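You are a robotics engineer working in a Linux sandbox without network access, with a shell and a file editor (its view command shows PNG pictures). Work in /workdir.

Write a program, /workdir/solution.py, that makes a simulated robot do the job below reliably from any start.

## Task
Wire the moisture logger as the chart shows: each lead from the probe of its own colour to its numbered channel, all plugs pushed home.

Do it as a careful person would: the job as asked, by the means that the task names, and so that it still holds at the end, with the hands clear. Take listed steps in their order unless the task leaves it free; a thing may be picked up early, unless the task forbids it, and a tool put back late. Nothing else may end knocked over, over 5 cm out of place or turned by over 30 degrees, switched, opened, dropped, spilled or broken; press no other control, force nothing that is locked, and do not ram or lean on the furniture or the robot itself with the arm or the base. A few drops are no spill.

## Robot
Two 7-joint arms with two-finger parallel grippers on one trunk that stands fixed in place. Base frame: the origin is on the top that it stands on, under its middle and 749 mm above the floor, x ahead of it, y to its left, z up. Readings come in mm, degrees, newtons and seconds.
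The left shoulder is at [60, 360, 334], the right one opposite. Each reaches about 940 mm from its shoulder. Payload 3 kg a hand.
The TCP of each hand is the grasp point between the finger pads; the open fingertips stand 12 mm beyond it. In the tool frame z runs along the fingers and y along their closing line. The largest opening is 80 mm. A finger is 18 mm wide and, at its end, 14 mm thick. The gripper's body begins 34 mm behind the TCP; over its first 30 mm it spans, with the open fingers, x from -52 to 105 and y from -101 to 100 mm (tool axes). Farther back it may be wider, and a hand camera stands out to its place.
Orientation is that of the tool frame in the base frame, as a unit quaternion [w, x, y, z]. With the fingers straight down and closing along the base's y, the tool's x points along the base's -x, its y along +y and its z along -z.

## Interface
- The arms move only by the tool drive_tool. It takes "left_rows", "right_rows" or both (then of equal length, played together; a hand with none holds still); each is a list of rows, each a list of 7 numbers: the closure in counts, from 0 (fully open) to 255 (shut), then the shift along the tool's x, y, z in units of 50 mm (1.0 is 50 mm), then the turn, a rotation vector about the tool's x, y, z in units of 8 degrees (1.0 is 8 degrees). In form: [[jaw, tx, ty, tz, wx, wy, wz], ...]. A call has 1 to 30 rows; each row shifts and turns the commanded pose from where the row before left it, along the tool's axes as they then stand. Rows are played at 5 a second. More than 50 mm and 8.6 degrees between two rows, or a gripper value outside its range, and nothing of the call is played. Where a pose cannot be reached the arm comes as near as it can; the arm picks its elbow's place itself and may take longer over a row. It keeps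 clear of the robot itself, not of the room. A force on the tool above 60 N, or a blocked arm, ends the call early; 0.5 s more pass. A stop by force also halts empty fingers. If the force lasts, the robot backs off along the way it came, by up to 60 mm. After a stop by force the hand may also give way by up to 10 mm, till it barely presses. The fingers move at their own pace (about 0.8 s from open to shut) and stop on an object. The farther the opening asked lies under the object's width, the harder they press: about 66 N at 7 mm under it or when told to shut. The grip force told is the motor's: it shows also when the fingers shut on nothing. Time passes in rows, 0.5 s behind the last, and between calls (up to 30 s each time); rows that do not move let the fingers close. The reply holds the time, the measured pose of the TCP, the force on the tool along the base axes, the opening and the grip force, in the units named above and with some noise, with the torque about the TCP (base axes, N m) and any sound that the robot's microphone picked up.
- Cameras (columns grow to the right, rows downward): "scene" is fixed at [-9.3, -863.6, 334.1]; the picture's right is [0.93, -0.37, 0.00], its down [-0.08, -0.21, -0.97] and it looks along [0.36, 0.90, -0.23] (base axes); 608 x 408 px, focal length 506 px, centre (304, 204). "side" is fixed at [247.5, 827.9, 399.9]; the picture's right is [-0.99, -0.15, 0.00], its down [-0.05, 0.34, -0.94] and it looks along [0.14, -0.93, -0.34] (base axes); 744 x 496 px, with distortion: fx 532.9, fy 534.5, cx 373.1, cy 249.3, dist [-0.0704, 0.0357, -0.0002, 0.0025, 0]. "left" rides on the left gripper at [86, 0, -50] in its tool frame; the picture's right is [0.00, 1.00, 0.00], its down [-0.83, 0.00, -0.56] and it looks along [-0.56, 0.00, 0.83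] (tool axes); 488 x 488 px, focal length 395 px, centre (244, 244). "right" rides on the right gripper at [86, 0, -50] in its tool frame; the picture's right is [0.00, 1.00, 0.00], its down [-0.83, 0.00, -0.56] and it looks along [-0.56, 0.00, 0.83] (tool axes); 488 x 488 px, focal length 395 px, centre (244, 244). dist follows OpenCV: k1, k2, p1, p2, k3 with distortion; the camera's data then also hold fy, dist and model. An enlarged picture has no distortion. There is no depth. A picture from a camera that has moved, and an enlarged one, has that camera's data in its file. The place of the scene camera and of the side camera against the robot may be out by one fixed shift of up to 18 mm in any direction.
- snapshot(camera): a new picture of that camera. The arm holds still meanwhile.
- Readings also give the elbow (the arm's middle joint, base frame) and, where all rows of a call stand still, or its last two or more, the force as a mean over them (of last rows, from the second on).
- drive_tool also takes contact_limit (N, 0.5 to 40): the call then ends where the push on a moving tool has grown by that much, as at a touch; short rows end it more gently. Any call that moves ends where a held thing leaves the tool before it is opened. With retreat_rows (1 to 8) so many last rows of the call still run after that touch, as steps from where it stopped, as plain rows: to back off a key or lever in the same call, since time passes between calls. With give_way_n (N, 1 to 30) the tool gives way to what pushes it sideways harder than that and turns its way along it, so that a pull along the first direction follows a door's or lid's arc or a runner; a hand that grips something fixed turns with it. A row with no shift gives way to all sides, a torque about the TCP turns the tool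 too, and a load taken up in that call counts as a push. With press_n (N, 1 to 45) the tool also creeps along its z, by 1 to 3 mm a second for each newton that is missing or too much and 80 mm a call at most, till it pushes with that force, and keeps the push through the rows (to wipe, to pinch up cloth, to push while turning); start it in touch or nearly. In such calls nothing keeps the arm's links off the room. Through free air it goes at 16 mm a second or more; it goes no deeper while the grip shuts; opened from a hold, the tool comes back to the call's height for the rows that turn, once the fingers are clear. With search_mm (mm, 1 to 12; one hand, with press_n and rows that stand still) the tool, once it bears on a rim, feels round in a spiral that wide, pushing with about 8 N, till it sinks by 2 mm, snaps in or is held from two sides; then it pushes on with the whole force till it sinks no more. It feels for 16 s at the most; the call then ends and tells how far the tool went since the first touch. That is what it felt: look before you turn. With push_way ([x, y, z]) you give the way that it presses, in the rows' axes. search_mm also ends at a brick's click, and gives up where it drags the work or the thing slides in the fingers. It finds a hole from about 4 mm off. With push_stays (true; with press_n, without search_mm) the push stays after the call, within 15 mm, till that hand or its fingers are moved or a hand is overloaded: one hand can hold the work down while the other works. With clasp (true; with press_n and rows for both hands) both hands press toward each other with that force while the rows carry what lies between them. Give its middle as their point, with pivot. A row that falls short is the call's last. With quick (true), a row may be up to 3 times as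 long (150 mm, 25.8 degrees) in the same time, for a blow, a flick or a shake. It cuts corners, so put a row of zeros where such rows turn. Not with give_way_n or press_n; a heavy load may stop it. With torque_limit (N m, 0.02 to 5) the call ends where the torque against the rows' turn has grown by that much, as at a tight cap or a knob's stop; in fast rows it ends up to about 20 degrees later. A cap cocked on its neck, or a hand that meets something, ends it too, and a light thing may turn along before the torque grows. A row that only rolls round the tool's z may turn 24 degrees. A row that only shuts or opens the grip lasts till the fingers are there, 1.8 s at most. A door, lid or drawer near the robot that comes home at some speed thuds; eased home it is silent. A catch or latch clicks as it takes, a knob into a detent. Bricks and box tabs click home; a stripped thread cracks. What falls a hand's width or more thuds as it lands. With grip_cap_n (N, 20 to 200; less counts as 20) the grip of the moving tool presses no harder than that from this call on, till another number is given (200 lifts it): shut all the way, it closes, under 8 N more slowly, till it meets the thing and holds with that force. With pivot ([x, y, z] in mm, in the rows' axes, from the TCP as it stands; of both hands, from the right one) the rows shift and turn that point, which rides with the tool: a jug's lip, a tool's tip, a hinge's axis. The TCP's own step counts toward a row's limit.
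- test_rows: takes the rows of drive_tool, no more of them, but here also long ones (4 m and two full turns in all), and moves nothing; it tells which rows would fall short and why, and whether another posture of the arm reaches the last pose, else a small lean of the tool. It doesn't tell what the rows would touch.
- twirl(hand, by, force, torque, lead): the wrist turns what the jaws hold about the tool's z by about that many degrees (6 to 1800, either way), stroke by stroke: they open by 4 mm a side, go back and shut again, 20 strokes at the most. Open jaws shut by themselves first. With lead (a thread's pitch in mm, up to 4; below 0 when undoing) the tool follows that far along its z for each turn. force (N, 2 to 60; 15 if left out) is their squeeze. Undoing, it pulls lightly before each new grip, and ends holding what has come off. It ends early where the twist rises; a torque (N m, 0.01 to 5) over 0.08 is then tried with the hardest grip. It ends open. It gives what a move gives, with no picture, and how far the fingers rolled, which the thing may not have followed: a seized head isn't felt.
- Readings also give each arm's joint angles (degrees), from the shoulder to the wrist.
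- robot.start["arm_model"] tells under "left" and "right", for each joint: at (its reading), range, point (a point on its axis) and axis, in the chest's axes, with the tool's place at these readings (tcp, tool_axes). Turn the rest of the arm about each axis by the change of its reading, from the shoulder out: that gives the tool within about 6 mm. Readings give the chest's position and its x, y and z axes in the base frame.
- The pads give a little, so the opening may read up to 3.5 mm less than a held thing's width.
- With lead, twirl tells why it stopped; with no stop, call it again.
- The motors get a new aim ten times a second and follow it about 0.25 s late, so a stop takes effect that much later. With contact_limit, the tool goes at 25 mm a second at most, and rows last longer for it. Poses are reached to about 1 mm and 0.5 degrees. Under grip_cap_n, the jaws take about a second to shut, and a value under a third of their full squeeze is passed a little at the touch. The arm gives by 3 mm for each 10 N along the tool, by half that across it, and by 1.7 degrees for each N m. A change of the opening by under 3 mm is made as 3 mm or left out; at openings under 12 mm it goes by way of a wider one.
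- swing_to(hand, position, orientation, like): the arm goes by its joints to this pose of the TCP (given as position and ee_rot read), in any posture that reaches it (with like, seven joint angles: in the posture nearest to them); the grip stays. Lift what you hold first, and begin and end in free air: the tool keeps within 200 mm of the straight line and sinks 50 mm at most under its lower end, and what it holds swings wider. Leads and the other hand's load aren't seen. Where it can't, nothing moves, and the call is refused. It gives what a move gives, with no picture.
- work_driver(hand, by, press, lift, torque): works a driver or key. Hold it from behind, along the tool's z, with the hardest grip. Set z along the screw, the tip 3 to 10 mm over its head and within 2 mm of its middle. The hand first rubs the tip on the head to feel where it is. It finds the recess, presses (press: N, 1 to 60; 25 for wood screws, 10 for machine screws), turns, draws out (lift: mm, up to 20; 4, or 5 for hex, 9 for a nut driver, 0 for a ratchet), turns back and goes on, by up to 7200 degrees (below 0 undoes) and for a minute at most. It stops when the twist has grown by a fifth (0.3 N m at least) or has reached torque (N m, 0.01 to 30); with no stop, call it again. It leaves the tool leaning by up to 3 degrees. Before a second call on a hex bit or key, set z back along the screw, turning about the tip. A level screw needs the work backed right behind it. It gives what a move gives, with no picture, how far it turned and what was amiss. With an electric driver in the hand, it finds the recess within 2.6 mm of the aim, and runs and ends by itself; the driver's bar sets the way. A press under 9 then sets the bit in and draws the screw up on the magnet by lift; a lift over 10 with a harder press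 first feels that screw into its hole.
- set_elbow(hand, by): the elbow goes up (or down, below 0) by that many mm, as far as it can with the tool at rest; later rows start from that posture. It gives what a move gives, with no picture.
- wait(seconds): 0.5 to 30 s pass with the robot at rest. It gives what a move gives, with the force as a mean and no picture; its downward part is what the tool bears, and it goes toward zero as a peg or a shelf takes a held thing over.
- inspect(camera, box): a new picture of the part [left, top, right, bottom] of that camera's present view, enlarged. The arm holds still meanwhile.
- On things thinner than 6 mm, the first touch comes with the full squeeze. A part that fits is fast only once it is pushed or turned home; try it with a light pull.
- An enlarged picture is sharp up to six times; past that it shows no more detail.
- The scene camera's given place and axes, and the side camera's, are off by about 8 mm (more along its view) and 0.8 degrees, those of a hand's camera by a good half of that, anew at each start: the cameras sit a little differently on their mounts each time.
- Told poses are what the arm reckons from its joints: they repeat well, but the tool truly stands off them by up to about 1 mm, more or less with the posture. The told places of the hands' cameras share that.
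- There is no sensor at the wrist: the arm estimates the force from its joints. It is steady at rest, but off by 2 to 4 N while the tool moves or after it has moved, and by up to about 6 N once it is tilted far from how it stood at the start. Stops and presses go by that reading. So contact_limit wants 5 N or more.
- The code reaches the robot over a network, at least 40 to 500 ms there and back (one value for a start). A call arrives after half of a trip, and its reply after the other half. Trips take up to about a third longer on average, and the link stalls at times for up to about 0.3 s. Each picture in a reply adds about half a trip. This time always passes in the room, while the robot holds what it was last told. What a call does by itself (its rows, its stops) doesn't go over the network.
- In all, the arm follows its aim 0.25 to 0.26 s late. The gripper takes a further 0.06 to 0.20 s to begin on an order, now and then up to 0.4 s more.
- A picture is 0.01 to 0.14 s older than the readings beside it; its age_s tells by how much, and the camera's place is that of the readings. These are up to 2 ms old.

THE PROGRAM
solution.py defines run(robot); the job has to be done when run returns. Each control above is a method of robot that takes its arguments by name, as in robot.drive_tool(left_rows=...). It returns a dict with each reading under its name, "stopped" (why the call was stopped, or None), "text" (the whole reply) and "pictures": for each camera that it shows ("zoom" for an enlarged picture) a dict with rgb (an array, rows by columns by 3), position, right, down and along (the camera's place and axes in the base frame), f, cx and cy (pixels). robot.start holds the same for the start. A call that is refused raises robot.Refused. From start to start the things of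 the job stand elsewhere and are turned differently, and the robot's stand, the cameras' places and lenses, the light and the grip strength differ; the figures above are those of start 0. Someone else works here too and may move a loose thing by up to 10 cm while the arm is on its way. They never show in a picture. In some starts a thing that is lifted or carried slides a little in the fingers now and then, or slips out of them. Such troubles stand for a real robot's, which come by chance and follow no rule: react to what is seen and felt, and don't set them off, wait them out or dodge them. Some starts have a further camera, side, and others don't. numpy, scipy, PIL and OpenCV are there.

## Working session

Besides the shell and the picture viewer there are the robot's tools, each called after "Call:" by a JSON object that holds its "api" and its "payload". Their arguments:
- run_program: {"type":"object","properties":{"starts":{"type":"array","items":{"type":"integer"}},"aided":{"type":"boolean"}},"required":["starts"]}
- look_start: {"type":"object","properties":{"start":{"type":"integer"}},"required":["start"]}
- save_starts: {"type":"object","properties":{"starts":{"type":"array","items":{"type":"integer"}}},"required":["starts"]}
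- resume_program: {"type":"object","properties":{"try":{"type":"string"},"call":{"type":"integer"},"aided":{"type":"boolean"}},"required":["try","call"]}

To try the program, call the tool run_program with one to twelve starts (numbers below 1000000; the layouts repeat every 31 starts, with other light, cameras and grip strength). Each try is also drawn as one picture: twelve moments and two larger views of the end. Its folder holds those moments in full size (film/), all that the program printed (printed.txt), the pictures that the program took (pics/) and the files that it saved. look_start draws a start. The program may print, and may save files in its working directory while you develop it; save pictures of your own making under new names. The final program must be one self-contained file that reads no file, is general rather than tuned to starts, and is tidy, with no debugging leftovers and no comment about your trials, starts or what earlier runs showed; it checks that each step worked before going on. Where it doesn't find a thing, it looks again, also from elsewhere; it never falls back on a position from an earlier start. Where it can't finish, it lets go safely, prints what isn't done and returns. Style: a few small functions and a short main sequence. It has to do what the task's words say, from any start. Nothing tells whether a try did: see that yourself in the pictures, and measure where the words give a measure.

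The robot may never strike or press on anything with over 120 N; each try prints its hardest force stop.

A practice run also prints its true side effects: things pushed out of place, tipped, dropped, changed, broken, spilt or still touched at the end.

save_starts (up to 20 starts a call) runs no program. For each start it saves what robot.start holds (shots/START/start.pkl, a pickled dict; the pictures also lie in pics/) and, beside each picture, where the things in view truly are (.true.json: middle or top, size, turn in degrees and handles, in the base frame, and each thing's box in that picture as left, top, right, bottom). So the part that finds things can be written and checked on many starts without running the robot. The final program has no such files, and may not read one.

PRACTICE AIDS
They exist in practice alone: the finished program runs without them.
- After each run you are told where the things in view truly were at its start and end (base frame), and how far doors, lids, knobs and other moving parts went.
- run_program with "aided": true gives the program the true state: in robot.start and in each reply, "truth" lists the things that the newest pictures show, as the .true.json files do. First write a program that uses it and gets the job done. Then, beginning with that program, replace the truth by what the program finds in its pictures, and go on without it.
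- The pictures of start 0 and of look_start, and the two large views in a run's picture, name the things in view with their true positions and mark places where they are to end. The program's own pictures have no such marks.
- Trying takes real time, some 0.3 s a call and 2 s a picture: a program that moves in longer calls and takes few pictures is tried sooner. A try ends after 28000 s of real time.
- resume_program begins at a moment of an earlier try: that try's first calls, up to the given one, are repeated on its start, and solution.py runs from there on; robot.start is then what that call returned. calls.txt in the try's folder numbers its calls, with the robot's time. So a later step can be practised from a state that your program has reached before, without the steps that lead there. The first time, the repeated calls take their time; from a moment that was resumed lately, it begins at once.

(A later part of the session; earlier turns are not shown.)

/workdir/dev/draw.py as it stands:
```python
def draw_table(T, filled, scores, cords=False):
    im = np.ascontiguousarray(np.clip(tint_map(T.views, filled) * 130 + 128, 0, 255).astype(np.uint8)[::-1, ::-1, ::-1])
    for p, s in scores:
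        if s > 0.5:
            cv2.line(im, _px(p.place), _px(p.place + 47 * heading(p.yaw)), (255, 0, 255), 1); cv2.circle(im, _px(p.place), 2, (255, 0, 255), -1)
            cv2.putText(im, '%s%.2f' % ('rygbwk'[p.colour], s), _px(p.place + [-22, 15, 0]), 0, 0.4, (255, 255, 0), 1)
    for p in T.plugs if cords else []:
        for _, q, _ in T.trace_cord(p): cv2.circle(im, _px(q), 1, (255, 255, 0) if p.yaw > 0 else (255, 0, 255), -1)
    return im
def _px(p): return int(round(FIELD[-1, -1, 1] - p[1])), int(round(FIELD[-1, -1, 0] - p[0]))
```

```bash
cd /workdir && cat src/f_act.py
```

```text
# ---------------------------------------------------------------- handling

def take(hold):
    """Lower the fingers until they touch, and shut them; tell whether they hold what they should."""
    arm, pose = hold.arm, pose_of(hold)
    if not arm.move(raised(pose, 130), raised(pose, 95)):
        return False
    if arm.move(shifted(pose, z=12), step=20, contact_limit=9):
        arm.move(shifted(pose, z=-1.5), step=2.5, contact_limit=6)
    if arm.place[2] < hold.place[2] + 9:
        arm.set_fingers(0.0, grip_cap_n=hold.grip.squeeze)
    dbg('  took', arm.place - hold.place, arm.reply[f"{arm.hand}_grip_width"]); dbg_snap(arm)
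    return arm.holds(hold.grip)


def let_go(arm, opening):
    arm.set_fingers(opening)
    along_fingers = UP - arm.axes[:, 1] * arm.axes[2, 1]
    arm.move((arm.place + (110 - arm.place[2]) * along_fingers, arm.axes), step=20, contact_limit=12)
    arm.rise(contact_limit=12)


def lay_down(arm, grip, poses):
    """Carry the plug through the poses; where it catches, lower it there."""
    arrived = arm.move(*poses, contact_limit=12)
    if not arrived and arm.holds(grip):
        arm.move(raised((arm.place, arm.axes), poses[-1][0][2]), step=10, contact_limit=6)
    dbg('  laid', arrived, arm.place - poses[-1][0], arm.reply[f"{arm.hand}_grip_width"]); dbg_snap(arm, not arrived)


def bear(arm, rest, force, end):
    """Step along the socket until the hand pushes with this force, is at the end, or is one step past a snap.

    The steps give way to side loads, which would bind the pin. Rest is what the force reads without a load.
    """
    for _ in range(22):
        lack, last = arm.force - rest + [force, 0, 0], arm.snapped and force > 0
        if abs(lack[0]) < 3 or (arm.place[0] - end) * force > 0:
            return
        arm.drive(arm.rows([(arm.place + np.clip(0.2 * lack, -2.5, 2.5), arm.axes)], 2) + [np.zeros(6)] * 3)
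        if last:
            return


def press(arm, rest, force, end):
    """Push and ease off again; tell how far the hand got."""
    bear(arm, rest, force, end)
    reached = arm.place[0]
    dbg('  press', (arm.place[0] - end).round(1), (arm.force - rest).round(), arm.snapped)
    bear(arm, rest, 0, end)
    return reached


def press_from_behind(arm, force):
    """Push the barrel with the fingers narrowed behind it, where they can't slip; tell whether it is home."""
    rest, arm.snapped = arm.force, False
    arm.set_fingers(6.0, grip_cap_n=FIRM.squeeze)
    return -5 < press(arm, rest, force, SLEEVE_PLACE + 10) - SLEEVE_PLACE < 9 or arm.snapped


def enter(arm, ready):
    """Feel for the socket and slide the pin in up to its catch; tell how far the plug is short of home.

    A pin that jams is aslant, the more the sooner it jams, and is levelled.
    """
    for attempt in range(3):
        arm.drive(np.zeros((2, 6)), press_n=15, push_way=arm.axes[0].tolist(), search_mm=6)
        short, _, low = ready[0] + [RUN_UP, 0, 0] - arm.place
        dbg('  push', arm.place - ready[0] - [RUN_UP, 0, 0]); dbg_snap(arm, short > 15)
        if short < 15 or attempt == 2:
            return short
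        mouth = np.array([0, arm.place[1], SOCKET_HEIGHT])
        tilt = Rotation.from_euler("y", np.sign(low - 2) * 30 / max(5, PIN_LENGTH - short), degrees=True).as_matrix()
        arm.move((mouth + tilt @ (arm.place - mouth), tilt @ arm.axes), step=2)


def push_home(arm, ready):
    """Put the held plug into the socket before it, or else back it out; tell whether it is in."""
    arm.drive(np.zeros((3, 6)))
    rest, arm.snapped = arm.force, False
    short = enter(arm, ready)
    if short > PIN_LENGTH - 10:
        press(arm, rest, -25, ready[0][0])
        return False
    press(arm, rest, 52, ready[0][0] + RUN_UP + 3)
    if not arm.snapped:
        arm.set_fingers(FIRM.opening)
        arm.move(behind_barrel(ready, short + 3), step=10, contact_limit=12)
        press_from_behind(arm, 52)
    return True


def behind_barrel(ready, gap):
    return np.array([SLEEVE_PLACE - gap, *ready[0][1:]]), ready[1]


def carry_out(hold, poses, filled):
    """Take the plug to its socket or its resting place, or else put it back."""
    arm = hold.arm
    if take(hold):
        poses = [shifted(pose, z=arm.place[2] - hold.place[2]) for pose in poses]
        arm.move(shifted(poses[0], z=6))
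        if hold.grip is not FIRM:
            lay_down(arm, hold.grip, [*poses[1:-1], shifted(poses[-1], z=1)])
        elif arm.move(*poses[1:], contact_limit=12) and arm.holds(FIRM) and push_home(arm, poses[-1]):
            filled[hold.plug.socket] = arm, behind_barrel(poses[-1], 9)
        elif arm.holds(FIRM):
            dbg('  back from', arm.place); dbg_snap(arm, True)
            reached = np.argmin([length(place - arm.place) for place, _ in poses[:-1]])
            lay_down(arm, FIRM, [*poses[reached:1:-1], raised(poses[0], 30), shifted(poses[0], z=1)])
    let_go(arm, hold.grip.opening + 2)


def get_ready(hold, poses):
    """Bring the hand over the hold; tell whether the arm can go the whole way from there."""
    there = hold.arm.approach(*poses[0])
    hold.arm.opening = hold.grip.opening
    return there and hold.arm.can_move(raised(poses[0], 130), *poses)


def survey(arm, x):
    """Pictures of the whole field, from the end that is nearer to the hand."""
    stops = [(arm.side * y, lean) for y, lean in ((-340, -10), (-30, LOOK_DOWN), (300, LOOK_DOWN))]
    return [look_with_either(arm, [x, y, 0], 440, -90 * arm.side, lean)
            for y, lean in sorted(stops, reverse=bool(arm.place[1] > 0))]


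def handle_one_plug(table, arms, sockets, filled, tries):
    """Look closely at the most pressing plug and move it on. Gives the arm that did, or None if there is none."""
    first = next(plans(table, table.plugs, arms, sockets, filled, tries), None)
    dbg_plan('plan', table, filled, first)
    if first is None:
        return None
    aim, arm = first[0], first[0].arm
    close = look_down(arm, aim.place)
    table = Table(table.views + [close], filled)
    same = [plug for plug in table.plugs if plug.colour == aim.plug.colour and length(plug.place - aim.plug.place) < 30]
    for hold, poses in itertools.islice(plans(table, same, arms, sockets, filled, tries), 3):
        dbg_plan(' close', table, filled, (hold, poses))
        tries.append(hold)
        if get_ready(hold, poses):
            carry_out(hold, poses, filled)
            return hold.arm
        dbg('  NOT READY')
    tries.append(aim)
    return arm


def is_home(arm, pose):
    """Press a plug that was put in once more, if the fingers get to it; tell whether it is still home."""
    arm.approach(*pose)
    arm.opening = FIRM.opening
    reached = arm.move(raised(pose, 130)) and arm.move(pose, contact_limit=9)
    home = not reached or press_from_behind(arm, 45)
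    dbg('  ck' if home else 'GONE', int(pose[0][1]), reached, arm.reply[f"{arm.hand}_grip_width"])
    let_go(arm, FIRM.opening)
    return home


def wire(arms, sockets):
    """Fill the sockets one by one and check them all at the end. Gives those that are filled."""
    filled, tries, arm, idle = {}, [], arms[0], 0
    for _ in range(44):
        table = Table(survey(arm, (-215, -130, -290)[idle // 2]), filled)
        worker = handle_one_plug(table, arms, sockets, filled, tries)
        arm, idle = (worker, 0) if worker else (arm.other, idle + 1)
        if len(filled) == len(sockets):
            filled = {socket: seat for socket, seat in sorted(filled.items(), key=lambda item: item[1][0].side)
                      if roll_at(socket, arms) or is_home(*seat)}
        if len(filled) == len(sockets) or idle == 6:
            break
    return filled


def run(robot):
    bench = Bench()
    arms = [Arm(robot, "left", bench), Arm(robot, "right", bench)]
    arms[0].other, arms[1].other = arms[1], arms[0]
    sockets = locate_logger(arms) and (find_sockets(arms, 300) or find_sockets(arms, 330))
    if not sockets:
        print("Nothing is wired: the logger, the probes or the chart could not be made out.")
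        return
    dbg(*['%s%d' % ('rygbwk'[c], round(y)) for c, y in sockets], arms[0].shoulder[:2], arms[1].shoulder[:2]); KEEP.update(bench=(bench.origin, bench.yaw), mounts={a.hand: a.mount for a in arms})
    filled = wire(arms, sockets)
    dbg_end(arms, sockets)
    for arm in arms:
        arm.park()
    for socket in sockets:
        if socket not in filled:
            print(f"Not done: the {COLOURS[socket.colour]} lead is not in its",
                  "channel." if socket.y in CHANNEL_PLACES else "probe.")
```

```bash
cd /workdir && cat src/d_table.py && cat src/c_rig.py
```

```text
# ---------------------------------------------------------------- leads on the table

FIELD = grid(np.arange(-460, 0), np.arange(-620, 620), 6)
Plug = namedtuple("Plug", "colour place yaw socket is_left", defaults=(None, None))


def patch(along, across):
    """Points to either side of a line, in its own frame."""
    return grid(np.array(along), np.union1d(across, np.negative(across))).reshape(-1, 2)


def read_map(layer, place, yaw, points):
    """The mean of a map of the field over a patch, for any number of places and yaws."""
    spots = (place[..., None, :] + points[:, :1] * heading(yaw)[..., None, :]
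             + points[:, 1:] * heading(yaw + 90)[..., None, :] - FIELD[0, 0])
    return ndimage.map_coordinates(layer, [spots[..., 0], spots[..., 1]], order=1).mean(-1)


def outline(plugs, rear, front, width):
    """A map of the field with a stripe along each of the plugs."""
    layer = np.zeros(FIELD.shape[:2], np.float32)
    for plug in plugs:
        ends = np.rint(plug.place + np.outer([rear, front], heading(plug.yaw)) - FIELD[0, 0]).astype(int)
        cv2.line(layer, *ends[:, 1::-1].tolist(), 1, width)
    return layer


def tint_map(views, filled):
    """The field from above, each spot from the nearest camera, as tints against the table around it."""
    tints, nearest = np.zeros(FIELD.shape, np.float32), np.full(FIELD.shape[:2], np.inf)
    for view in views:
        rgb, rays = view.sample(FIELD), view.camera()[0] - FIELD
        raised = FIELD + rays * (SOCKET_HEIGHT - 6) / rays[..., 2:]
        rgb[(FIELD[..., 0] > -6) & (abs(FIELD[..., 1]) > 185)] = np.nan
        for socket in filled:
            rgb[(raised[..., 0] > -48) & (abs(raised[..., 1] - socket.y) < 11)] = np.nan
        better = (length(rays) < nearest) & ~np.isnan(rgb[..., 0])
        if better[2::4, 2::4].any():
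            coarse = rgb[2::4, 2::4]
            coarse = np.where(np.isnan(coarse), np.nanmedian(coarse, (0, 1)), coarse).astype(np.uint8)
            table = cv2.resize(cv2.medianBlur(coarse, 25), FIELD.shape[1::-1])
            tints[better] = np.log((rgb[better] + 4) / (table[better] + 4.0))
            nearest[better] = length(rays[better])
    return tints


def ramp(value, zero, one):
    return np.clip((value - zero) / (one - zero), 0, 1)


def colour_layers(tints):
    """For each colour a map, from 0 to 1, of how surely a spot shows it."""
    light = tints.mean(-1)
    hues = TINTS[:4] - TINTS[:4].mean(1, keepdims=True)
    gaudy = np.moveaxis(tints @ (hues.T / length(hues)), -1, 0)
    gaudy = ramp(gaudy / length(hues)[:, None, None], 0.33, 0.55) * (gaudy == gaudy.max(0))
    # Unlike a shadow, a black barrel is bluer than the wood; a black cord is narrow, but wider than a seam.
    barrel = ramp(light, 0, -0.2) * ramp(tints[..., 2] - tints[..., 0], 0.04, 0.12)
    seamless = cv2.morphologyEx(light, cv2.MORPH_CLOSE, disc(1.5))
    cord = ramp(seamless - 1.5 * cv2.morphologyEx(np.minimum(seamless, 0), cv2.MORPH_BLACKHAT, disc(5)), -0.8, -1.2)
    plain = np.array([ramp(light, 0.12, 0.3), np.maximum(barrel, cord)])
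    return np.concatenate([gaudy, plain * (1 - gaudy.max(0))], dtype=np.float32)


class Table:
    """What lies before the logger: the loose plugs, and maps of where leads are in the way."""
    BARREL = patch(range(-15, 16, 3), [0, 3, 6])
    BESIDE = np.vstack([patch(range(-15, 16, 3), [8.5]), patch([-22, -19, 19, 22], [6, 7])])
    PIN = patch(range(19, 45, 2), [0, 1])
    AHEAD = patch(range(52, 66, 2), [0, 2])
    SLEEVE = patch(range(-24, -18), [0, 2])
    CORD = patch(range(-40, -28, 2), [0, 1])

    def __init__(self, views, filled):
        self.views = views
        self.layers = colour_layers(tint_map(views, filled))
        self.plugs = [plug for colour in range(6)
                      for plug in self.find_plugs(colour, 2 - sum(socket.colour == colour for socket in filled))]
        self.leads = (self.layers > 0.7).astype(np.float32)
        self.leads[BLACK] *= 1 - outline(self.plugs, -17, 17, 28) + outline(self.plugs, -9, 9, 10)

    def obstacles(self, colour):
        """Maps of the plugs of other colours, of the leads of other colours, and of all leads."""
        plugs = [plug for plug in self.plugs if plug.colour != colour]
        return (np.maximum(outline(plugs, -11, 11, 13), outline(plugs, -24, 44, 6)),
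                np.delete(self.leads, colour, 0).max(0), self.leads.max(0))

    def likeness(self, colour, place, yaw):
        parts = ((colour, self.BARREL, 1), (colour, self.BESIDE, -0.7), (colour, self.CORD, 0.2),
                 (colour, self.AHEAD, -0.2), (WHITE, self.PIN, 0.3), (BLACK, self.SLEEVE, 0.3))
        return sum(weight * read_map(self.layers[layer], place, yaw, part) for layer, part, weight in parts)

    def best_fit(self, colour, places, yaws):
        """The likeliest plug at or near these places and yaws, with its score."""
        for steps in np.outer([1.5, 0.6, 0.25, 0], range(-3, 4)):
            scores = self.likeness(colour, places[:, None], yaws[None])
            k, j = np.unravel_index(scores.argmax(), scores.shape)
            plug = Plug(colour, places[k], wrap(yaws[j]))
            places, yaws = plug.place + grid(steps, steps, 0).reshape(-1, 3), plug.yaw + 2.5 * steps
        return scores.max(), plug

    def find_plugs(self, colour, count):
        """Up to so many plugs of a colour; a plug's place is the middle of its barrel, its yaw that of its pin."""
        places = FIELD[::3, ::3][cv2.blur(self.layers[colour], (11, 11))[::3, ::3] > 0.55]
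        if colour in (WHITE, BLACK):
            places = places[~self.views[0].arm.bench.on_robot(places, 6)]
        for _ in range(count):
            if len(places):
                score, plug = self.best_fit(colour, places, np.arange(0, 360, 12))
                reverse = self.best_fit(colour, plug.place[None], np.array([plug.yaw + 180]))
                score, plug = reverse if reverse[0] > score else (score, plug)
                places = places[length(places - plug.place) > 33]
                dbg_score(plug, score)
                if score > (1.05 if colour in (WHITE, BLACK) else 0.8):
                    yield plug

    def trace_cord(self, plug):
        """Clearly seen spots of a plug's cord: how far from the plug, the place and the yaw toward the plug."""
        layer, place, yaw, unseen = self.layers[plug.colour], plug.place - 25 * heading(plug.yaw), plug.yaw, 0
        turns = np.arange(-40, 41, 4)
        for behind in range(30, 400, 5):
            scores = read_map(layer, place, yaw + turns, patch(range(-16, -3, 2), [0, 1, 2]))
            yaw = yaw + turns[np.argmax(scores - (turns / 60) ** 2)]
            place = place - 5 * heading(yaw)
            unseen = 0 if read_map(layer, place, yaw, patch([-5, 0, 5], [0, 1])) > 0.7 else unseen + 5
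            if unseen > 80:
                return
            if not unseen and behind >= 45 and behind % 15 == 0:
                yield behind, place, wrap(yaw)

    def tightness(self, colour, places, yaws):
        """How little room the other leads would leave to a plug at these places and yaws."""
        room = ndimage.distance_transform_edt(cv2.blur(self.obstacles(colour)[1], (4, 4)) < 0.6)
        return (read_map(ramp(room, 14, 2), places, yaws, patch(range(-20, 50, 5), range(0, 30, 5)))
                + 2 * read_map(ramp(room, 36, 10), places, yaws, patch([0, -3], [0, 3])) ** 2)


# ---------------------------------------------------------------- logger, probes and chart

Socket = namedtuple("Socket", "colour y")


def find_probe_row(views):
    """A rough bench frame (base origin and yaw) from the row of the four gaudy probes, or None."""
    points = grid(np.arange(-200, 1000, 3), np.arange(-800, 800, 3), 58)
    hues = ((0, 12, 0.55), (47, 13, 0.65), (138, 30, 0.4), (222, 20, 0.45))
    blobs = [[] for _ in hues]
    for view in views:
        rgb = np.nan_to_num(view.sample(view.arm.bench.local(points)))
        hue, saturation, value = cv2.split(cv2.cvtColor(rgb, cv2.COLOR_RGB2HSV))
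        for found, (middle, spread, least) in zip(blobs, hues):
            mask = (abs(wrap(hue - middle)) < spread) & (saturation > least) & (value > 45)
            labels, count = ndimage.label(ndimage.distance_transform_edt(ndimage.binary_fill_holes(mask)) > 4)
            found += [points[labels == k + 1].mean(0) for k in range(count)]
    best, least_bend = None, 25.0
    for four in map(np.array, itertools.product(*blobs)):
        middle = four.mean(0)
        _, (_, bend, _), (way, _, _) = np.linalg.svd(four - middle)
        along = np.sort((four - middle) @ way)
        gaps = np.diff(along)
        if gaps.min() > 60 and 350 < gaps.max() < 520 and bend < least_bend:
            inward = np.cross(way, UP) * np.sign(np.cross(way, UP) @ middle)
            logger = middle + way * (along[gaps.argmax()] + gaps.max() / 2)
            best, least_bend = (logger - 16 * inward - 63 * UP, yaw_of(inward)), bend
    return best


def find_holes(view, left, right, leeway, count):
    """The clearest holes in a stretch of the sockets' plane, from left to right, or None."""
    points = grid(0, np.arange(right, left, 0.5), SOCKET_HEIGHT + np.arange(-leeway - 7, leeway + 7, 0.5))
    shade = np.log(np.nan_to_num(view.sample(points)).sum(-1) + 20)
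    ring = disc(10) - np.pad(disc(8), 2)
    contrast = cv2.erode(cv2.dilate(shade, disc(2)), ring, borderValue=0) - cv2.dilate(shade, disc(3))
    labels, found = ndimage.label(contrast > 0.25)
    blobs = [np.where(labels == k + 1, contrast - 0.25, 0) for k in range(found)]
    holes = [np.tensordot(blob, points, 2) / blob.sum() for blob in sorted(blobs, key=np.sum)[-count:]]
    return np.array(sorted(holes, key=lambda hole: -hole[1])) if found >= count else None


def sight_channels(view):
    """Where the logger's six sockets are in the picture, or None."""
    holes = find_holes(view, 165, -165, 30, 6)
    if holes is None or abs(np.diff(holes, 2, axis=0)).max() > 3:
        return None
    return view.project(holes)


def adjust(arms, sightings):
    """Fit the bench frame and both cameras' mounts to all sightings of the logger's sockets."""
    bench = arms[0].bench

    def misfit(guess):
        bench.set(guess[:3], guess[3])
        arms[0].mount, arms[1].mount = guess[4:].reshape(2, 6)
        errors = [view.project(grid(0, CHANNEL_PLACES, SOCKET_HEIGHT)) - seen for view, seen in sightings]
        return np.append(errors, [arm.mount / [8, 8, 10, 1, 1, 1] for arm in arms])

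    misfit(least_squares(misfit, np.r_[bench.origin, bench.yaw, arms[0].mount, arms[1].mount]).x)


def name_colours(samples):
    """Which colour each of six samples is, given that every colour occurs once."""
    tints = np.log(np.array(samples) + 8.0)
    return linear_sum_assignment(length((tints - tints.mean(0))[:, None] - (TINTS - TINTS.mean(0))) ** 2)[1]


def glyphs(shade):
    """The box and the size-free shape of every printed character in a grey picture."""
    ink = 1 - shade / cv2.morphologyEx(shade + 1, cv2.MORPH_CLOSE, disc(12))
    boxes = ndimage.find_objects(ndimage.label(ink > 0.35)[0])
    return [(box, cv2.resize(ink[box] / ink[box].max(), (12, 20), interpolation=cv2.INTER_AREA).ravel())
            for box in boxes if ink[box].shape[0] > 16 and 5 < ink[box].shape[1] < ink[box].shape[0]]


def read_chart(chart, logger):
    """For each colour the logger's socket that bears the number printed in that colour's row, or None."""
    numbers = []
    for place in CHANNEL_PLACES:
        label = logger.sample(grid(0, place - np.arange(-14, 14, 0.6), SOCKET_HEIGHT + np.arange(37, 8, -0.6)))
        numbers += [shape for _, shape in glyphs(np.nan_to_num(label).mean(-1).T)]
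    rgb = chart.rgb[::-1, ::-1].astype(np.float32)
    shade = rgb.mean(-1)
    labels, _ = ndimage.label(shade > 0.8 * np.median(shade[180:330, 150:340]))
    sheet = ndimage.binary_fill_holes(labels == np.bincount(labels[180:330, 150:340].ravel()).argmax())
    rows = []
    for (down, across), shape in glyphs(shade):
        row = (down.start + down.stop) // 2
        if sheet[down, across].all():
            left, right = np.flatnonzero(sheet[row])[[0, -1]]
            swatch = int(left + 0.085 * (right - left))
            if across.start > left + 0.8 * (right - left):
                rows.append((rgb[row - 4:row + 5, swatch - 4:swatch + 5].mean((0, 1)), shape))
    if len(rows) < 6 or len(numbers) != 6:
        return None
    swatches, shapes = map(np.array, zip(*rows[-6:]))
    unlikeness = 1 - np.corrcoef(shapes, numbers)[:6, 6:]
    chosen = linear_sum_assignment(unlikeness)
    dbg('chart', unlikeness[chosen].max(), np.sort(unlikeness.ravel())[6])
    return dict(zip(name_colours(swatches), CHANNEL_PLACES[chosen[1]])) if unlikeness[chosen].max() < 0.35 else None


def locate_logger(arms):
    """Set the bench frame roughly, looking in ever more directions until the probes are seen."""
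    views = []
    for arm in arms:
        arm.move((arm.place * FLAT + 420 * UP, arm.axes))
    for yaw, lean in ((10, -18), (0, -34), (45, -10), (-20, 0)):
        for arm in sorted(arms, key=lambda arm: arm.side * arm.place[1]):
            views.append(arm.look_from(np.array([340.0, arm.side * 200, 450]), tool_axes(arm.side * yaw, lean)))
        row = find_probe_row(views)
        if row:
            arms[0].bench.set(*row)
            return True
    return False


def find_sockets(arms, distance):
    """Calibrate on the logger's sockets, then find the probes and read the chart: all twelve sockets, or None."""
    sightings, charts = [], []
    for arm in arms:
        for nearer, yaw, lean in ((0, 0, 18), (10, -35, 12), (60, 0, 25), (50, 0, -8), (10, 35, 12)):
            view = arm.look(SOCKET_HEIGHT * UP, distance - nearer, arm.side * yaw, lean)
            seen = sight_channels(view)
            if seen is not None:
                sightings.append((view, seen))
                adjust(arms, sightings)
        dbg(arm.hand, len(sightings), arm.mount, arm.bench.origin, round(arm.bench.yaw, 1))
        if sum(view.arm is arm for view, _ in sightings) < 3:
            return None
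        charts.append(arm.look([190, 0, 215], distance + 130, 0, 28))
    rows = [look_with_either(arm, [0, arm.side * 310, SOCKET_HEIGHT], distance - 70, 0, 8) for arm in arms[::-1]]
    probes = [find_holes(view, y + 140, y - 140, 4, 3) for view, y in zip(rows, (-310, 310))]
    readings = (read_chart(chart, view) for chart in charts for view, _ in sightings)
    channels = next(filter(None, readings), None)
    if channels is None or any(holes is None for holes in probes):
        return None
    tops = [np.nanmean(view.sample(hole + grid(np.arange(12, 30), np.arange(-9, 10), 20)), (0, 1))
            / np.median(view.rgb[:150], (0, 1)) * 120 for view, holes in zip(rows, probes) for hole in holes]
    return ([Socket(colour, hole[1]) for colour, hole in zip(name_colours(tops), np.vstack(probes))]
            + [Socket(colour, y) for colour, y in channels.items()])
```

```bash
cd /workdir; ls dev; cat dev/build.sh; cat dev/harness.py
```

```text
M0.pkl
M1.pkl
ba.py
ba2.py
base.py
build.sh
check.py
collect.py
crops.pkl
det.py
draw.py
ed.py
end.py
ends.py
exp.py
exp2.py
harness.py
hooks.py
layouts.py
lib.py
log.sh
m1.py
m2.py
m3.py
maps.py
mkexp.py
mont.py
mos.py
nr.py
old_base.py
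over.py
pics.py
plan1.py
pushes.py
show.py
sol_011.py
sol_015.py
sol_023.py
src_011
src_015
src_023
src_025
stops.py
sum.py
t1.py
t2.py
t3.py
t4.py
t5.py
t6.py
t7.py
t8.py
t9.py
tr.sh
why.py
why2.py
why3.py
#!/bin/sh
# build.sh [seed]: dev build; with a seed also a dry run on a fake robot
cd /workdir
cat src/*.py dev/harness.py dev/draw.py dev/hooks.py > solution.py
python3 dev/check.py $1


# ---- development harness
import sys, pickle, time
_run = run
LOG = []
TAG = ['']
class _Spy:
    def __init__(s, robot): s._r = robot; s.start = robot.start; s.Refused = robot.Refused; s.n = 0; s.t = 0; s.truth = robot.start.get('truth'); s.f = open('trace.txt', 'w', buffering=1)
    def __getattr__(s, name):
        def call(**kw):
            s.n += 1
            who = '/'.join(f.f_code.co_name for f in _frames())
            try: r = getattr(s._r, name)(**kw)
            except s.Refused as e:
                print(s.n, name, who, 'REFUSED', e, file=s.f); raise
            s.t = r.get('t', s.t); s.truth = r.get('truth', s.truth)
            h = kw.get('hand') or ('left' if 'left_rows' in kw else 'right' if 'right_rows' in kw else None)
            extra = [l[:230] for l in r['text'].split('\n') if not l.startswith(('left_', 'right_', 'chest', 't:', 'left joints', 'right joints'))]
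            for c in r['pictures'].values():
                LOG.append(dict(c, cam=kw.get('camera'), who=who, tag=TAG[0], truth=r.get('truth'), call=s.n)); extra = ['pic %d' % (len(LOG) - 1)]
            st = ' '.join('%s=%s' % (k[:5], r[h + '_' + k]) for k in ('position', 'ft_force', 'grip_width', 'joint angles')).replace(', ', ',') if h and 't' in r else ''
            if name != 'wait': print(s.n, s.t, name, h, who, st, *extra, file=s.f)
            return r
        return call
def _frames():
    f = sys._getframe(2); out = []
    while f and f.f_code.co_name != 'run': out.append(f); f = f.f_back
    return out[::-1]
def dbg(*a):
    print('[%d %.0fs p%d]' % (SPY.n, SPY.t, len(LOG) - 1), *a)
def run(robot):
    global SPY
    real = sys.stdout; sys.stdout = open('out.txt', 'w', buffering=1); np.set_printoptions(precision=1, suppress=True, linewidth=200)
    SPY = _Spy(robot); t = time.time()
    try: _run(SPY)
    finally:
        print('real %.0f s, cpu %.0f s' % (time.time() - t, time.process_time()))
        for c in LOG: c['jpg'] = cv2.imencode('.jpg', c.pop('rgb'), [cv2.IMWRITE_JPEG_QUALITY, 97, cv2.IMWRITE_JPEG_SAMPLING_FACTOR, cv2.IMWRITE_JPEG_SAMPLING_FACTOR_444])[1]
        pickle.dump(dict(pics=LOG, **KEEP), open('log.pkl', 'wb')); sys.stdout = real
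KEEP = {}
```

```bash
cd /workdir && cat dev/hooks.py dev/draw.py dev/check.py dev/sum.py dev/ends.py dev/plan1.py dev/maps.py dev/mkexp.py dev/ed.py; sed -n 1,30p dev/why.py; ls; ls tries 2>/dev/null | tail -30
```

```text
SCORES = []
import os
def dbg_score(p, s): SCORES.append((p, s))
def dbg_snap(arm, do=True): do and arm.robot.snapshot(camera=arm.hand)
def dbg_plan(tag, table, filled, plan):
    im = draw_table(table, filled, SCORES[:]); SCORES.clear()
    KEEP.setdefault('tables', {})[SPY.n] = dict(views=[i for v in table.views for i, c in enumerate(LOG) if c['position'] is v.picture['position']], filled=[tuple(s) for s in filled])
    if plan:
        h, goal, s = plan[0], plan[1][-1], plan[0].plug.socket
        name = [k for k in ('FIRM', 'BY_SIDES', 'BY_ENDS', 'BY_CORD') if globals()[k] is h.grip][0]
        dbg(tag, len(filled), len(table.plugs), COLOURS[h.plug.colour], '(%.0f,%.0f,%.0f)' % (*h.plug.place[:2], h.plug.yaw), name, h.behind or '', h.arm.hand, 'lean', h.lean, 'flip', h.flip, 'cost %.1f' % h.cost, '-> (%.0f,%.0f)' % tuple(goal[0][:2]), 'sock %.0f' % s.y)
        for (p, A), col in ((pose_of(h), (0, 255, 255)), (goal, (0, 128, 255))):
            for k in (-1, 1):
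                cv2.polylines(im, [np.array([_px(p + A[:, 0] * u + A[:, 1] * k * (h.grip.opening / 2 + v)) for u, v in ((-9, 0), (9, 0), (9, 14), (-9, 14))])], True, col, 1)
    else: dbg(tag, len(filled), len(table.plugs), None)
    cv2.imwrite('map_%04d.jpg' % SPY.n, im)
def dbg_end(arms, sockets):
    seen = {}
    for arm, y in ((arms[0], 310), (arms[0], 0), (arms[1], -310)):
        TAG[0] = 'end'; look_with_either(arm, [-45., y, 48], 300, 0, -20)
        for t in SPY.truth or []:
            if 'plug' in t['name']: seen[tuple(t['centre'])] = t['name'][:3], arms[0].bench.local(np.array(t['centre'])).round().astype(int).tolist()
    dbg('END', str(sorted(seen.values(), key=lambda s: -s[1][1])).replace(' ', '').replace("'", ''))
def draw_table(T, filled, scores, cords=False):
    im = np.ascontiguousarray(np.clip(tint_map(T.views, filled) * 130 + 128, 0, 255).astype(np.uint8)[::-1, ::-1, ::-1])
    for p, s in scores:
        if s > 0.5:
            cv2.line(im, _px(p.place), _px(p.place + 47 * heading(p.yaw)), (255, 0, 255), 1); cv2.circle(im, _px(p.place), 2, (255, 0, 255), -1)
            cv2.putText(im, '%s%.2f' % ('rygbwk'[p.colour], s), _px(p.place + [-22, 15, 0]), 0, 0.4, (255, 255, 0), 1)
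    for p in T.plugs if cords else []:
        for _, q, _ in T.trace_cord(p): cv2.circle(im, _px(q), 1, (255, 255, 0) if p.yaw > 0 else (255, 0, 255), -1)
    return im
def _px(p): return int(round(FIELD[-1, -1, 1] - p[1])), int(round(FIELD[-1, -1, 0] - p[0]))
"""undefined globals + dry run of solution.py on a fake kinematic robot with random outcomes"""
from lib import *
import dis,builtins,types,os,random,time
from scipy.spatial.transform import Rotation as R
G=runpy.run_path('/workdir/solution.py'); G=G['wire'].__globals__
used=set()
def walk(c):
    for i in dis.get_instructions(c):
        if i.opname in('LOAD_GLOBAL','LOAD_NAME','LOAD_ATTR'): used.add(i.argval)
        if i.opname=='LOAD_GLOBAL' and i.argval not in G and not hasattr(builtins,i.argval) and i.argval!='SPY': print('UNDEFINED',i.argval,c.co_name)
    for k in c.co_consts:
        if isinstance(k,types.CodeType): walk(k)
walk(compile(open('/workdir/solution.py').read(),'s','exec'))
print('unused',[k for k in G if k not in used and not k.startswith('__') and k!='run'])
D=load('013_start2')
class Fake:
    class Refused(Exception): pass
    def __init__(s): s.start=pickle.load(open('/workdir/shots/2/start.pkl','rb')); s.r={k:v for k,v in s.start.items() if k!='pictures'}; s.k=0; s.t0=time.time()
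    def rep(s,**k): return dict(dict(s.r,stopped=None,text='',pictures={}),**k)
    def drive_tool(s,**k):
        h='left' if 'left_rows' in k else 'right'; p=np.array(s.r[h+'_position'],float); q=R.from_quat(np.roll(s.r[h+'_ee_rot'],-1)); assert 0<len(k[h+'_rows'])<=30
        import json; json.dumps(k)
        for row in k[h+'_rows']:
            assert np.linalg.norm(row[1:4])<=1 and np.linalg.norm(row[4:])<=1.07 and 0<=row[0]<=255
            p=p+q.apply(np.array(row[1:4])*50); q=q*R.from_rotvec(np.array(row[4:])*8,degrees=True)
        was=s.r[h+'_grip_width']; w=80*(1-row[0]/255)
        if w==0: w=was if s.shut else random.choice([0]+9*[33 if was>40 else 12.5 if was>18 else 3])
        s.shut=row[0]==255
        s.r.update({h+'_position':p.tolist(),h+'_ee_rot':np.roll(q.as_quat(),1).tolist(),h+'_grip_width':w})
        return s.rep(text='snap'*(random.random()<.7),stopped='x' if 'contact_limit' in k and random.random()<.1 else None)
    def swing_to(s,hand,position,orientation,like):
        if random.random()<.05: raise s.Refused('no')
        s.r.update({hand+'_position':position,hand+'_ee_rot':orientation}); return s.rep()
    def test_rows(s,**k): assert len(list(k.values())[0])<=30; return s.rep(text='every row is in reach'*(random.random()<.9))
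    def snapshot(s,camera):
        if s.k<16: c=D['pics'][s.k]
        else: c=min(D['pics'][16:22],key=lambda c:np.linalg.norm(np.array(c['position'])-s.r[camera+'_position'])+1e3*(c['cam']!=camera))
        s.k+=1; return s.rep(pictures={camera:dict(c)})
if len(sys.argv)>1:
    os.makedirs('/tmp/fake',exist_ok=True); os.chdir('/tmp/fake'); random.seed(int(sys.argv[1])); G['run'](Fake()); print('dry run ok')
import sys,glob,re
from collections import Counter
T=Counter()
for f in sorted(glob.glob(f'/workdir/runs/{sys.argv[1]}_*/out.txt'),key=lambda f:int(re.search(r'start(\d+)',f)[1])):
    txt=open(f).read(); seq=[]
    for blk in txt.split(']  close ')[1:]:
        head=blk.split('\n')[0]; body=blk.split('] plan')[0]; g=re.search(r'FIRM|SIDES|ENDS|CORD',head)[0][0]
        col=head.split()[2]; col='k' if col=='black' else col[0]; s=int(head.split()[-1]); col=col.upper() if abs(s)>200 else col
        if 'NOT READY' in body: o='n'
        elif re.search(r'press .*True',body.split(' ck ')[0]): o='+' if re.search(r'press .*',body)[0].endswith('True') else '2'
        elif 'push' in body: o='P'
        elif 'back from' in body: o='B'
        elif 'laid True' in body: o=''
        elif re.search(r'laid False.* -?0\.\d\n',body): o='d'
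        elif 'laid False' in body: o='c'
        else: o='x'
        seq.append(col+(g if g!='F' else '')+o); T[g+o]+=1
    print(re.search(r'start(\d+)',f)[1],'undone',txt.count('Not done'),'idle',len(re.findall(r'plan \d+ \d+ None',txt)),'plans',txt.count('] plan'),'gone',txt.count('GONE'),':',*seq)
print(sorted(T.items()))
import sys,glob,re
W=dict(red=(400,72),yel=(310,-24),gre=(220,-72),blu=(-220,120),whi=(-310,24),bla=(-400,-120))
for f in sorted(glob.glob(f'/workdir/runs/{sys.argv[1]}_*/out.txt'),key=lambda f:int(re.search(r'start(\d+)',f)[1])):
    t=open(f).read(); m=re.search(r'\] END (.*)',t); P=re.findall(r'\((\w+),\[(.*?),(.*?),(.*?)\]',m[1]) if m else []
    bad=[p for p in P if not(-8<=int(p[1])<=-4 and min(abs(int(p[2])-y) for y in W[p[0]])<3 and abs(int(p[3])-48)<3)]
    ck=re.findall(r'press (\S+) .*\n.*(?: ck|GONE) \S+ True',t)
    print(re.search(r'start(\d+)',f)[1],'ok',len(P)-len(bad),*bad,*re.findall(r'Not done: the (\w+) lead is not in its (\w+)',t),'| unreached',len(re.findall(r' ck \S+ False',t)),'ck',*(['%.0f..%.0f'%(min(map(float,ck)),max(map(float,ck)))] if ck else []),'resnap',len(re.findall(r'press .*True\n.* ck \S+ True',t)))
from why import *
for a in sys.argv[1:]:
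    T,arms,filled=get(a); t=time.time()
    if len(a.split(':'))>2: filled={s:0 for s in filled if s.y!=int(a.split(':')[2])}
    for h,r in itertools.islice(plans(T,T.plugs,arms,SOCKETS,filled,[]),2):
        print(a,COLOURS[h.plug.colour],h.plug.place[:2].round(),round(h.plug.yaw),NAMES[id(h.grip)],h.behind,h.arm.hand,h.lean,h.flip,'->',r[-1][0][:2].round(),'turn',round(Rotation.from_matrix(r[-1][1]@r[0][1].T).as_rotvec(degrees=True)[2]),'%.0fs'%(time.time()-t))
from lib import *
# maps.py scale RUN:call,call ...
ims=[];lab=[]
for a in sys.argv[2:]:
    d,cs=a.split(':'); fs={int(f[-8:-4]):f for f in glob.glob(f'runs/{d}/map_*.jpg')}
    for c in cs.split(','):
        k=min(fs,key=lambda k:abs(k-int(c))); ims.append(cv2.imread(fs[k])[:,30:-30]); lab.append(f'{d}:{k}')
montage(ims,2 if len(ims)>1 else 1,'v/a.png',float(sys.argv[1]),lab)
from lib import *
# mkexp.py RUN body.py : solution.py = src + fixed calibration of RUN + body (defines exp(L,R))
D=pickle.load(open(f'runs/{sys.argv[1]}/log.pkl','rb')); S=pickle.load(open('shots/0/start.pkl','rb'))
s=''.join(open(f).read() for f in sorted(glob.glob('src/*.py')))+open(sys.argv[2]).read()+f'''
def run(robot):
    robot.start.setdefault("arm_model",{ {h:{'point':[list(map(float,S['arm_model'][h]['point'][0]))]} for h in ('left','right')} })
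    bench=Bench({D['bench'][0].tolist()},{D['bench'][1]}); L,R=Arm(robot,"left",bench),Arm(robot,"right",bench); L.other,R.other=R,L
    L.mount,R.mount=np.array({D['mounts']['left'].tolist()}),np.array({D['mounts']['right'].tolist()})
    KEEP.update(bench=(bench.origin, bench.yaw), mounts=dict(left=L.mount,right=R.mount))
    exp(L,R)
SOCKETS=[Socket(c,y) for c,y in enumerate((400,310,220,-220,-310,-400))]+[Socket(c,y) for c,y in enumerate((72,-24,-72,120,24,-120))]
'''
open('solution.py','w').write(s+''.join(open(f'dev/{f}.py').read() for f in ('harness','draw','hooks')))
def ed(f,*pairs):
    s=open('/workdir/'+f).read()
    for a,b in zip(pairs[::2],pairs[1::2]):
        assert s.count(a)==1,(f,s.count(a),a)
        s=s.replace(a,b)
    open('/workdir/'+f,'w').write(s)
# why.py RUN:call:colour  -> why no plan
from t6 import *
from collections import Counter
NAMES={id(globals()[k]):k for k in('FIRM','BY_SIDES','BY_ENDS','BY_CORD')}
def get(a):
    d,c=a.split(':')[:2]; D,arms,V=setup(d); k=min(D['tables'],key=lambda k:abs(k-int(c))); t=D['tables'][k]
    filled={Socket(s[0],min((x.y for x in SOCKETS),key=lambda y:abs(y-s[1]))):0 for s in t['filled']}
    return Table([V[i] for i in t['views']],filled),arms,filled
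def parts(arm,*poses):
    places, axes = map(np.array, zip(*poses)); stretch, roll = arm.posture(places, axes)
    to_arm = length((places - 120 * axes[..., 2] - arm.other.shoulder) * FLAT); to_trunk = length(arm.bench.base(places - 60 * axes[..., 2]) * FLAT)
    P=dict(near=(360-stretch)/165,far=(stretch-620)/85,arm=(280-to_arm)/85,trunk=(200-to_trunk)/55,roll=(abs(roll+45)-115)/44,wrap=2.*np.r_[0,abs(np.diff(roll))>180])
    k=max(P,key=lambda k:P[k].max()); return '%s@%d'%(k,P[k].argmax()),P[k].max()
if __name__=='__main__':
  for a in sys.argv[1:]:
    T,arms,filled=get(a); print(a,[x.shoulder[:2].round() for x in arms])
    for p in T.plugs:
        if 'rygbwk'[p.colour]!=a.split(':')[2]: continue
        p=with_socket(p,T.plugs,SOCKETS,filled); C=Counter(); spots=T.free_spots(p)
        print(' plug',p.place.round(),round(p.yaw),p.socket,'turn',round(turn_home(p)),'handy spots',sum(is_handy(p._replace(place=s),arms,filled) for s in spots))
        for h in holds(T,p,arms,filled):
            if h.grip is FIRM:
                r=route_to_socket(h); w,v=parts(h.arm,*r,shifted(r[-1],x=RUN_UP)); why='%s'%w if v>=1 else 'ok' if is_workable(h,r,filled) else 'unclear'
            else: why='ok' if route_to_rest(h,spots[::6],filled) else 'no'
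            C[NAMES[id(h.grip)],h.arm.hand[0],h.flip,why]+=1
        print('  ',*['%s %s f%d %s x%d;'%(*k,v) for k,v in sorted(C.items())])
dev
pics
runs
shots
solution.py
src
start0
v
```

```bash
cd /workdir && python3 dev/sum.py 025; python3 dev/ends.py 025; nproc; free -g
```

```text
14 undone 1 idle 6 plans 26 gone 1 : w+ GE G+ R+ b+ rE gE gS g+ W+ Y+ B+ r+ y+ Kx KS K+ kEx kS k+
15 undone 1 idle 6 plans 26 gone 1 : w+ GEx REx RCc R+ b+ gE g+ W+ GE G+ Y+ B+ k+ y+ rE r+ KS K+
16 undone 1 idle 6 plans 32 gone 1 : GE G+ W+ R+ Y+ k+ bE b+ rE gE wEx wSc wC yE y+ K+ r+ wE w+ gEc gE g+ BB BB BE B+
17 undone 1 idle 2 plans 44 gone 1 : GE G+ W+ R+ k+ B+ Y+ rE r+ wEc wEc wSc wn wn wn gCn gCn gCn wEn wEn wEn wCn wCn wCn wSn wn wSn y+ bn bn bn bEn bEn bEn bSn bSn bSn bCn bCn bCn bCn bCn bCn bn bn bn gCn gCn gCn wCn wCn wCn Kn Kn Kn bCn bCn bCn bSn bSx gEn gEn gEn wSn wEn wEn KS K+ gEx gCc g+ wC bE b+ wS w+ rS
18 undone 1 idle 6 plans 24 gone 1 : B+ RE R+ W+ GCc G+ K+ Y+ rE r+ gE k+ wC wE w+ g+ y+ b+
19 undone 0 idle 0 plans 23 gone 0 : w+ R+ GE G+ Y+ rE r+ gS gE g+ W+ k+ bE b+ y2 KE KS KS KE K+ BE BE Bn B+
20 undone 1 idle 6 plans 34 gone 0 : bE b+ gE g+ G+ rE rE r+ wE w+ k+ W+ BE YC Y+ y+ BE B+ KCn KCn KC KS KE KE KS KS KS KE KE K+
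21 undone 1 idle 9 plans 44 gone 1 : GE G+ WE W+ R+ y+ KS K+ B+ rC wSc r+ gS g+ wE w+ b+ Y+ k+ WCc
22 undone 1 idle 14 plans 44 gone 1 : GE G+ W+ r+ gE g+ B+ wE w+ RS R+ b+ YB YE Y+ y+ KE K+ k+
23 undone 1 idle 6 plans 25 gone 1 : W+ GE G+ RS R+ Y+ B+ k+ rE r+ gEx y+ gCc gE b+ K+ wE w+ g+
24 undone 1 idle 11 plans 44 gone 1 : GE wE w+ B+ r+ GE WS W+ g+ GEx GE G+ RS R+ bE b+ y+ k+ YE Y+ KE K+
25 undone 1 idle 0 plans 44 gone 0 : GE G+ w+ B+ RE R+ k+ rE gE g+ W+ r+ b+ Kn KB KS KB KS KB KE KB KB KS KB KEx YE Y+ y+ KS KB KB KE KB KB KB KS KE KCn KCn KC KB KS KS KE KE KS KB
[('C', 7), ('Cc', 5), ('Cn', 25), ('E', 69), ('Ec', 3), ('En', 11), ('Ex', 8), ('F+', 141), ('F2', 1), ('FB', 16), ('Fn', 15), ('Fx', 1), ('S', 28), ('Sc', 3), ('Sn', 7), ('Sx', 1)]
14 ok 10 ('yellow', 'channel') | unreached 1 ck -11..0 resnap 0
15 ok 10 ('black', 'probe') | unreached 0 ck -16..-8 resnap 0
16 ok 10 ('green', 'probe') | unreached 0 ck -17..-4 resnap 0
17 ok 9 ('red', '-293', '204', '10') ('red', 'channel') | unreached 0 ck -11..1 resnap 0
18 ok 10 ('yellow', 'probe') | unreached 0 ck -14..1 resnap 0
19 ok 10 | unreached 0 ck -15..-8 resnap 0
20 ok 9 ('red', '-16', '149', '6') ('red', 'probe') | unreached 0 ck resnap 0
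21 ok 10 ('white', 'probe') | unreached 0 ck -17..-10 resnap 0
22 ok 10 ('red', 'probe') | unreached 0 ck -17..-10 resnap 0
23 ok 10 ('yellow', 'probe') | unreached 1 ck -17..-6 resnap 0
24 ok 10 ('red', 'probe') | unreached 0 ck -17..-9 resnap 0
25 ok 10 ('black', 'probe') | unreached 0 ck resnap 0
2
               total        used        free      shared  buff/cache   available
Mem:               3           0           3           0           0           3
Swap:              0           0           0
```

```bash
cd /workdir && python3 dev/maps.py 0.62 025_start14:0 025_start17:0 025_start20:0 025_start25:0 025_start16:0 025_start22:0; cat dev/t6.py dev/lib.py | head -80
```

```text
from lib import *
import time
from types import SimpleNamespace as NS
G=src(*sorted(glob.glob('src/*.py')),'dev/harness.py','dev/draw.py','dev/hooks.py'); G['SPY']=NS(n=0,t=0); G['dbg']=print; globals().update(G)
def setup(d):
    D=load(d); b=Bench(*D['bench']); robot=NS(start=pickle.load(open('shots/0/start.pkl','rb')))
    arms=[Arm(robot,h,b) for h in('left','right')]; arms[0].other,arms[1].other=arms[1],arms[0]
    for a in arms: a.mount=D['mounts'][a.hand]
    return D,arms,[View(c,arms[c['cam']=='right']) for c in D['pics']]
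SOCKETS=[Socket(c,y) for c,y in enumerate((400,310,220,-220,-310,-400))]+[Socket(c,y) for c,y in enumerate((72,-24,-72,120,24,-120))]
if __name__=='__main__':
  import os
  for d in sys.argv[1:]:
    D,arms,V=setup(d); T=Table([v for v in V if v.picture['tag'] in('top','first')],[]); t=time.time(); os.chdir('/tmp')
    next(plans(T,T.plugs,arms,SOCKETS,{},[])); print(d,time.time()-t)
    for p in T.plugs: dbg_plan('',T,[],next(plans(T,[p],arms,SOCKETS,{},[]),None))
    os.chdir('/workdir')
import pickle,sys,cv2,glob,numpy as np,runpy
sys.path.insert(0,'/workdir/dev')
from mont import montage
np.set_printoptions(precision=1,suppress=True,linewidth=200)
def load(d):
    if not d.startswith(('runs','/')): d='/workdir/runs/'+d
    D=pickle.load(open(d+'/log.pkl','rb'))
    for c in D['pics']: c['rgb']=cv2.imdecode(c['jpg'],1)
    return D
def src(*files):
    g={'dbg':lambda *a:None}
    exec(compile(''.join(open(f).read() for f in files),'x','exec'),g); return g
def up(c): return np.ascontiguousarray(c['rgb'][::-1,::-1,::-1])
```

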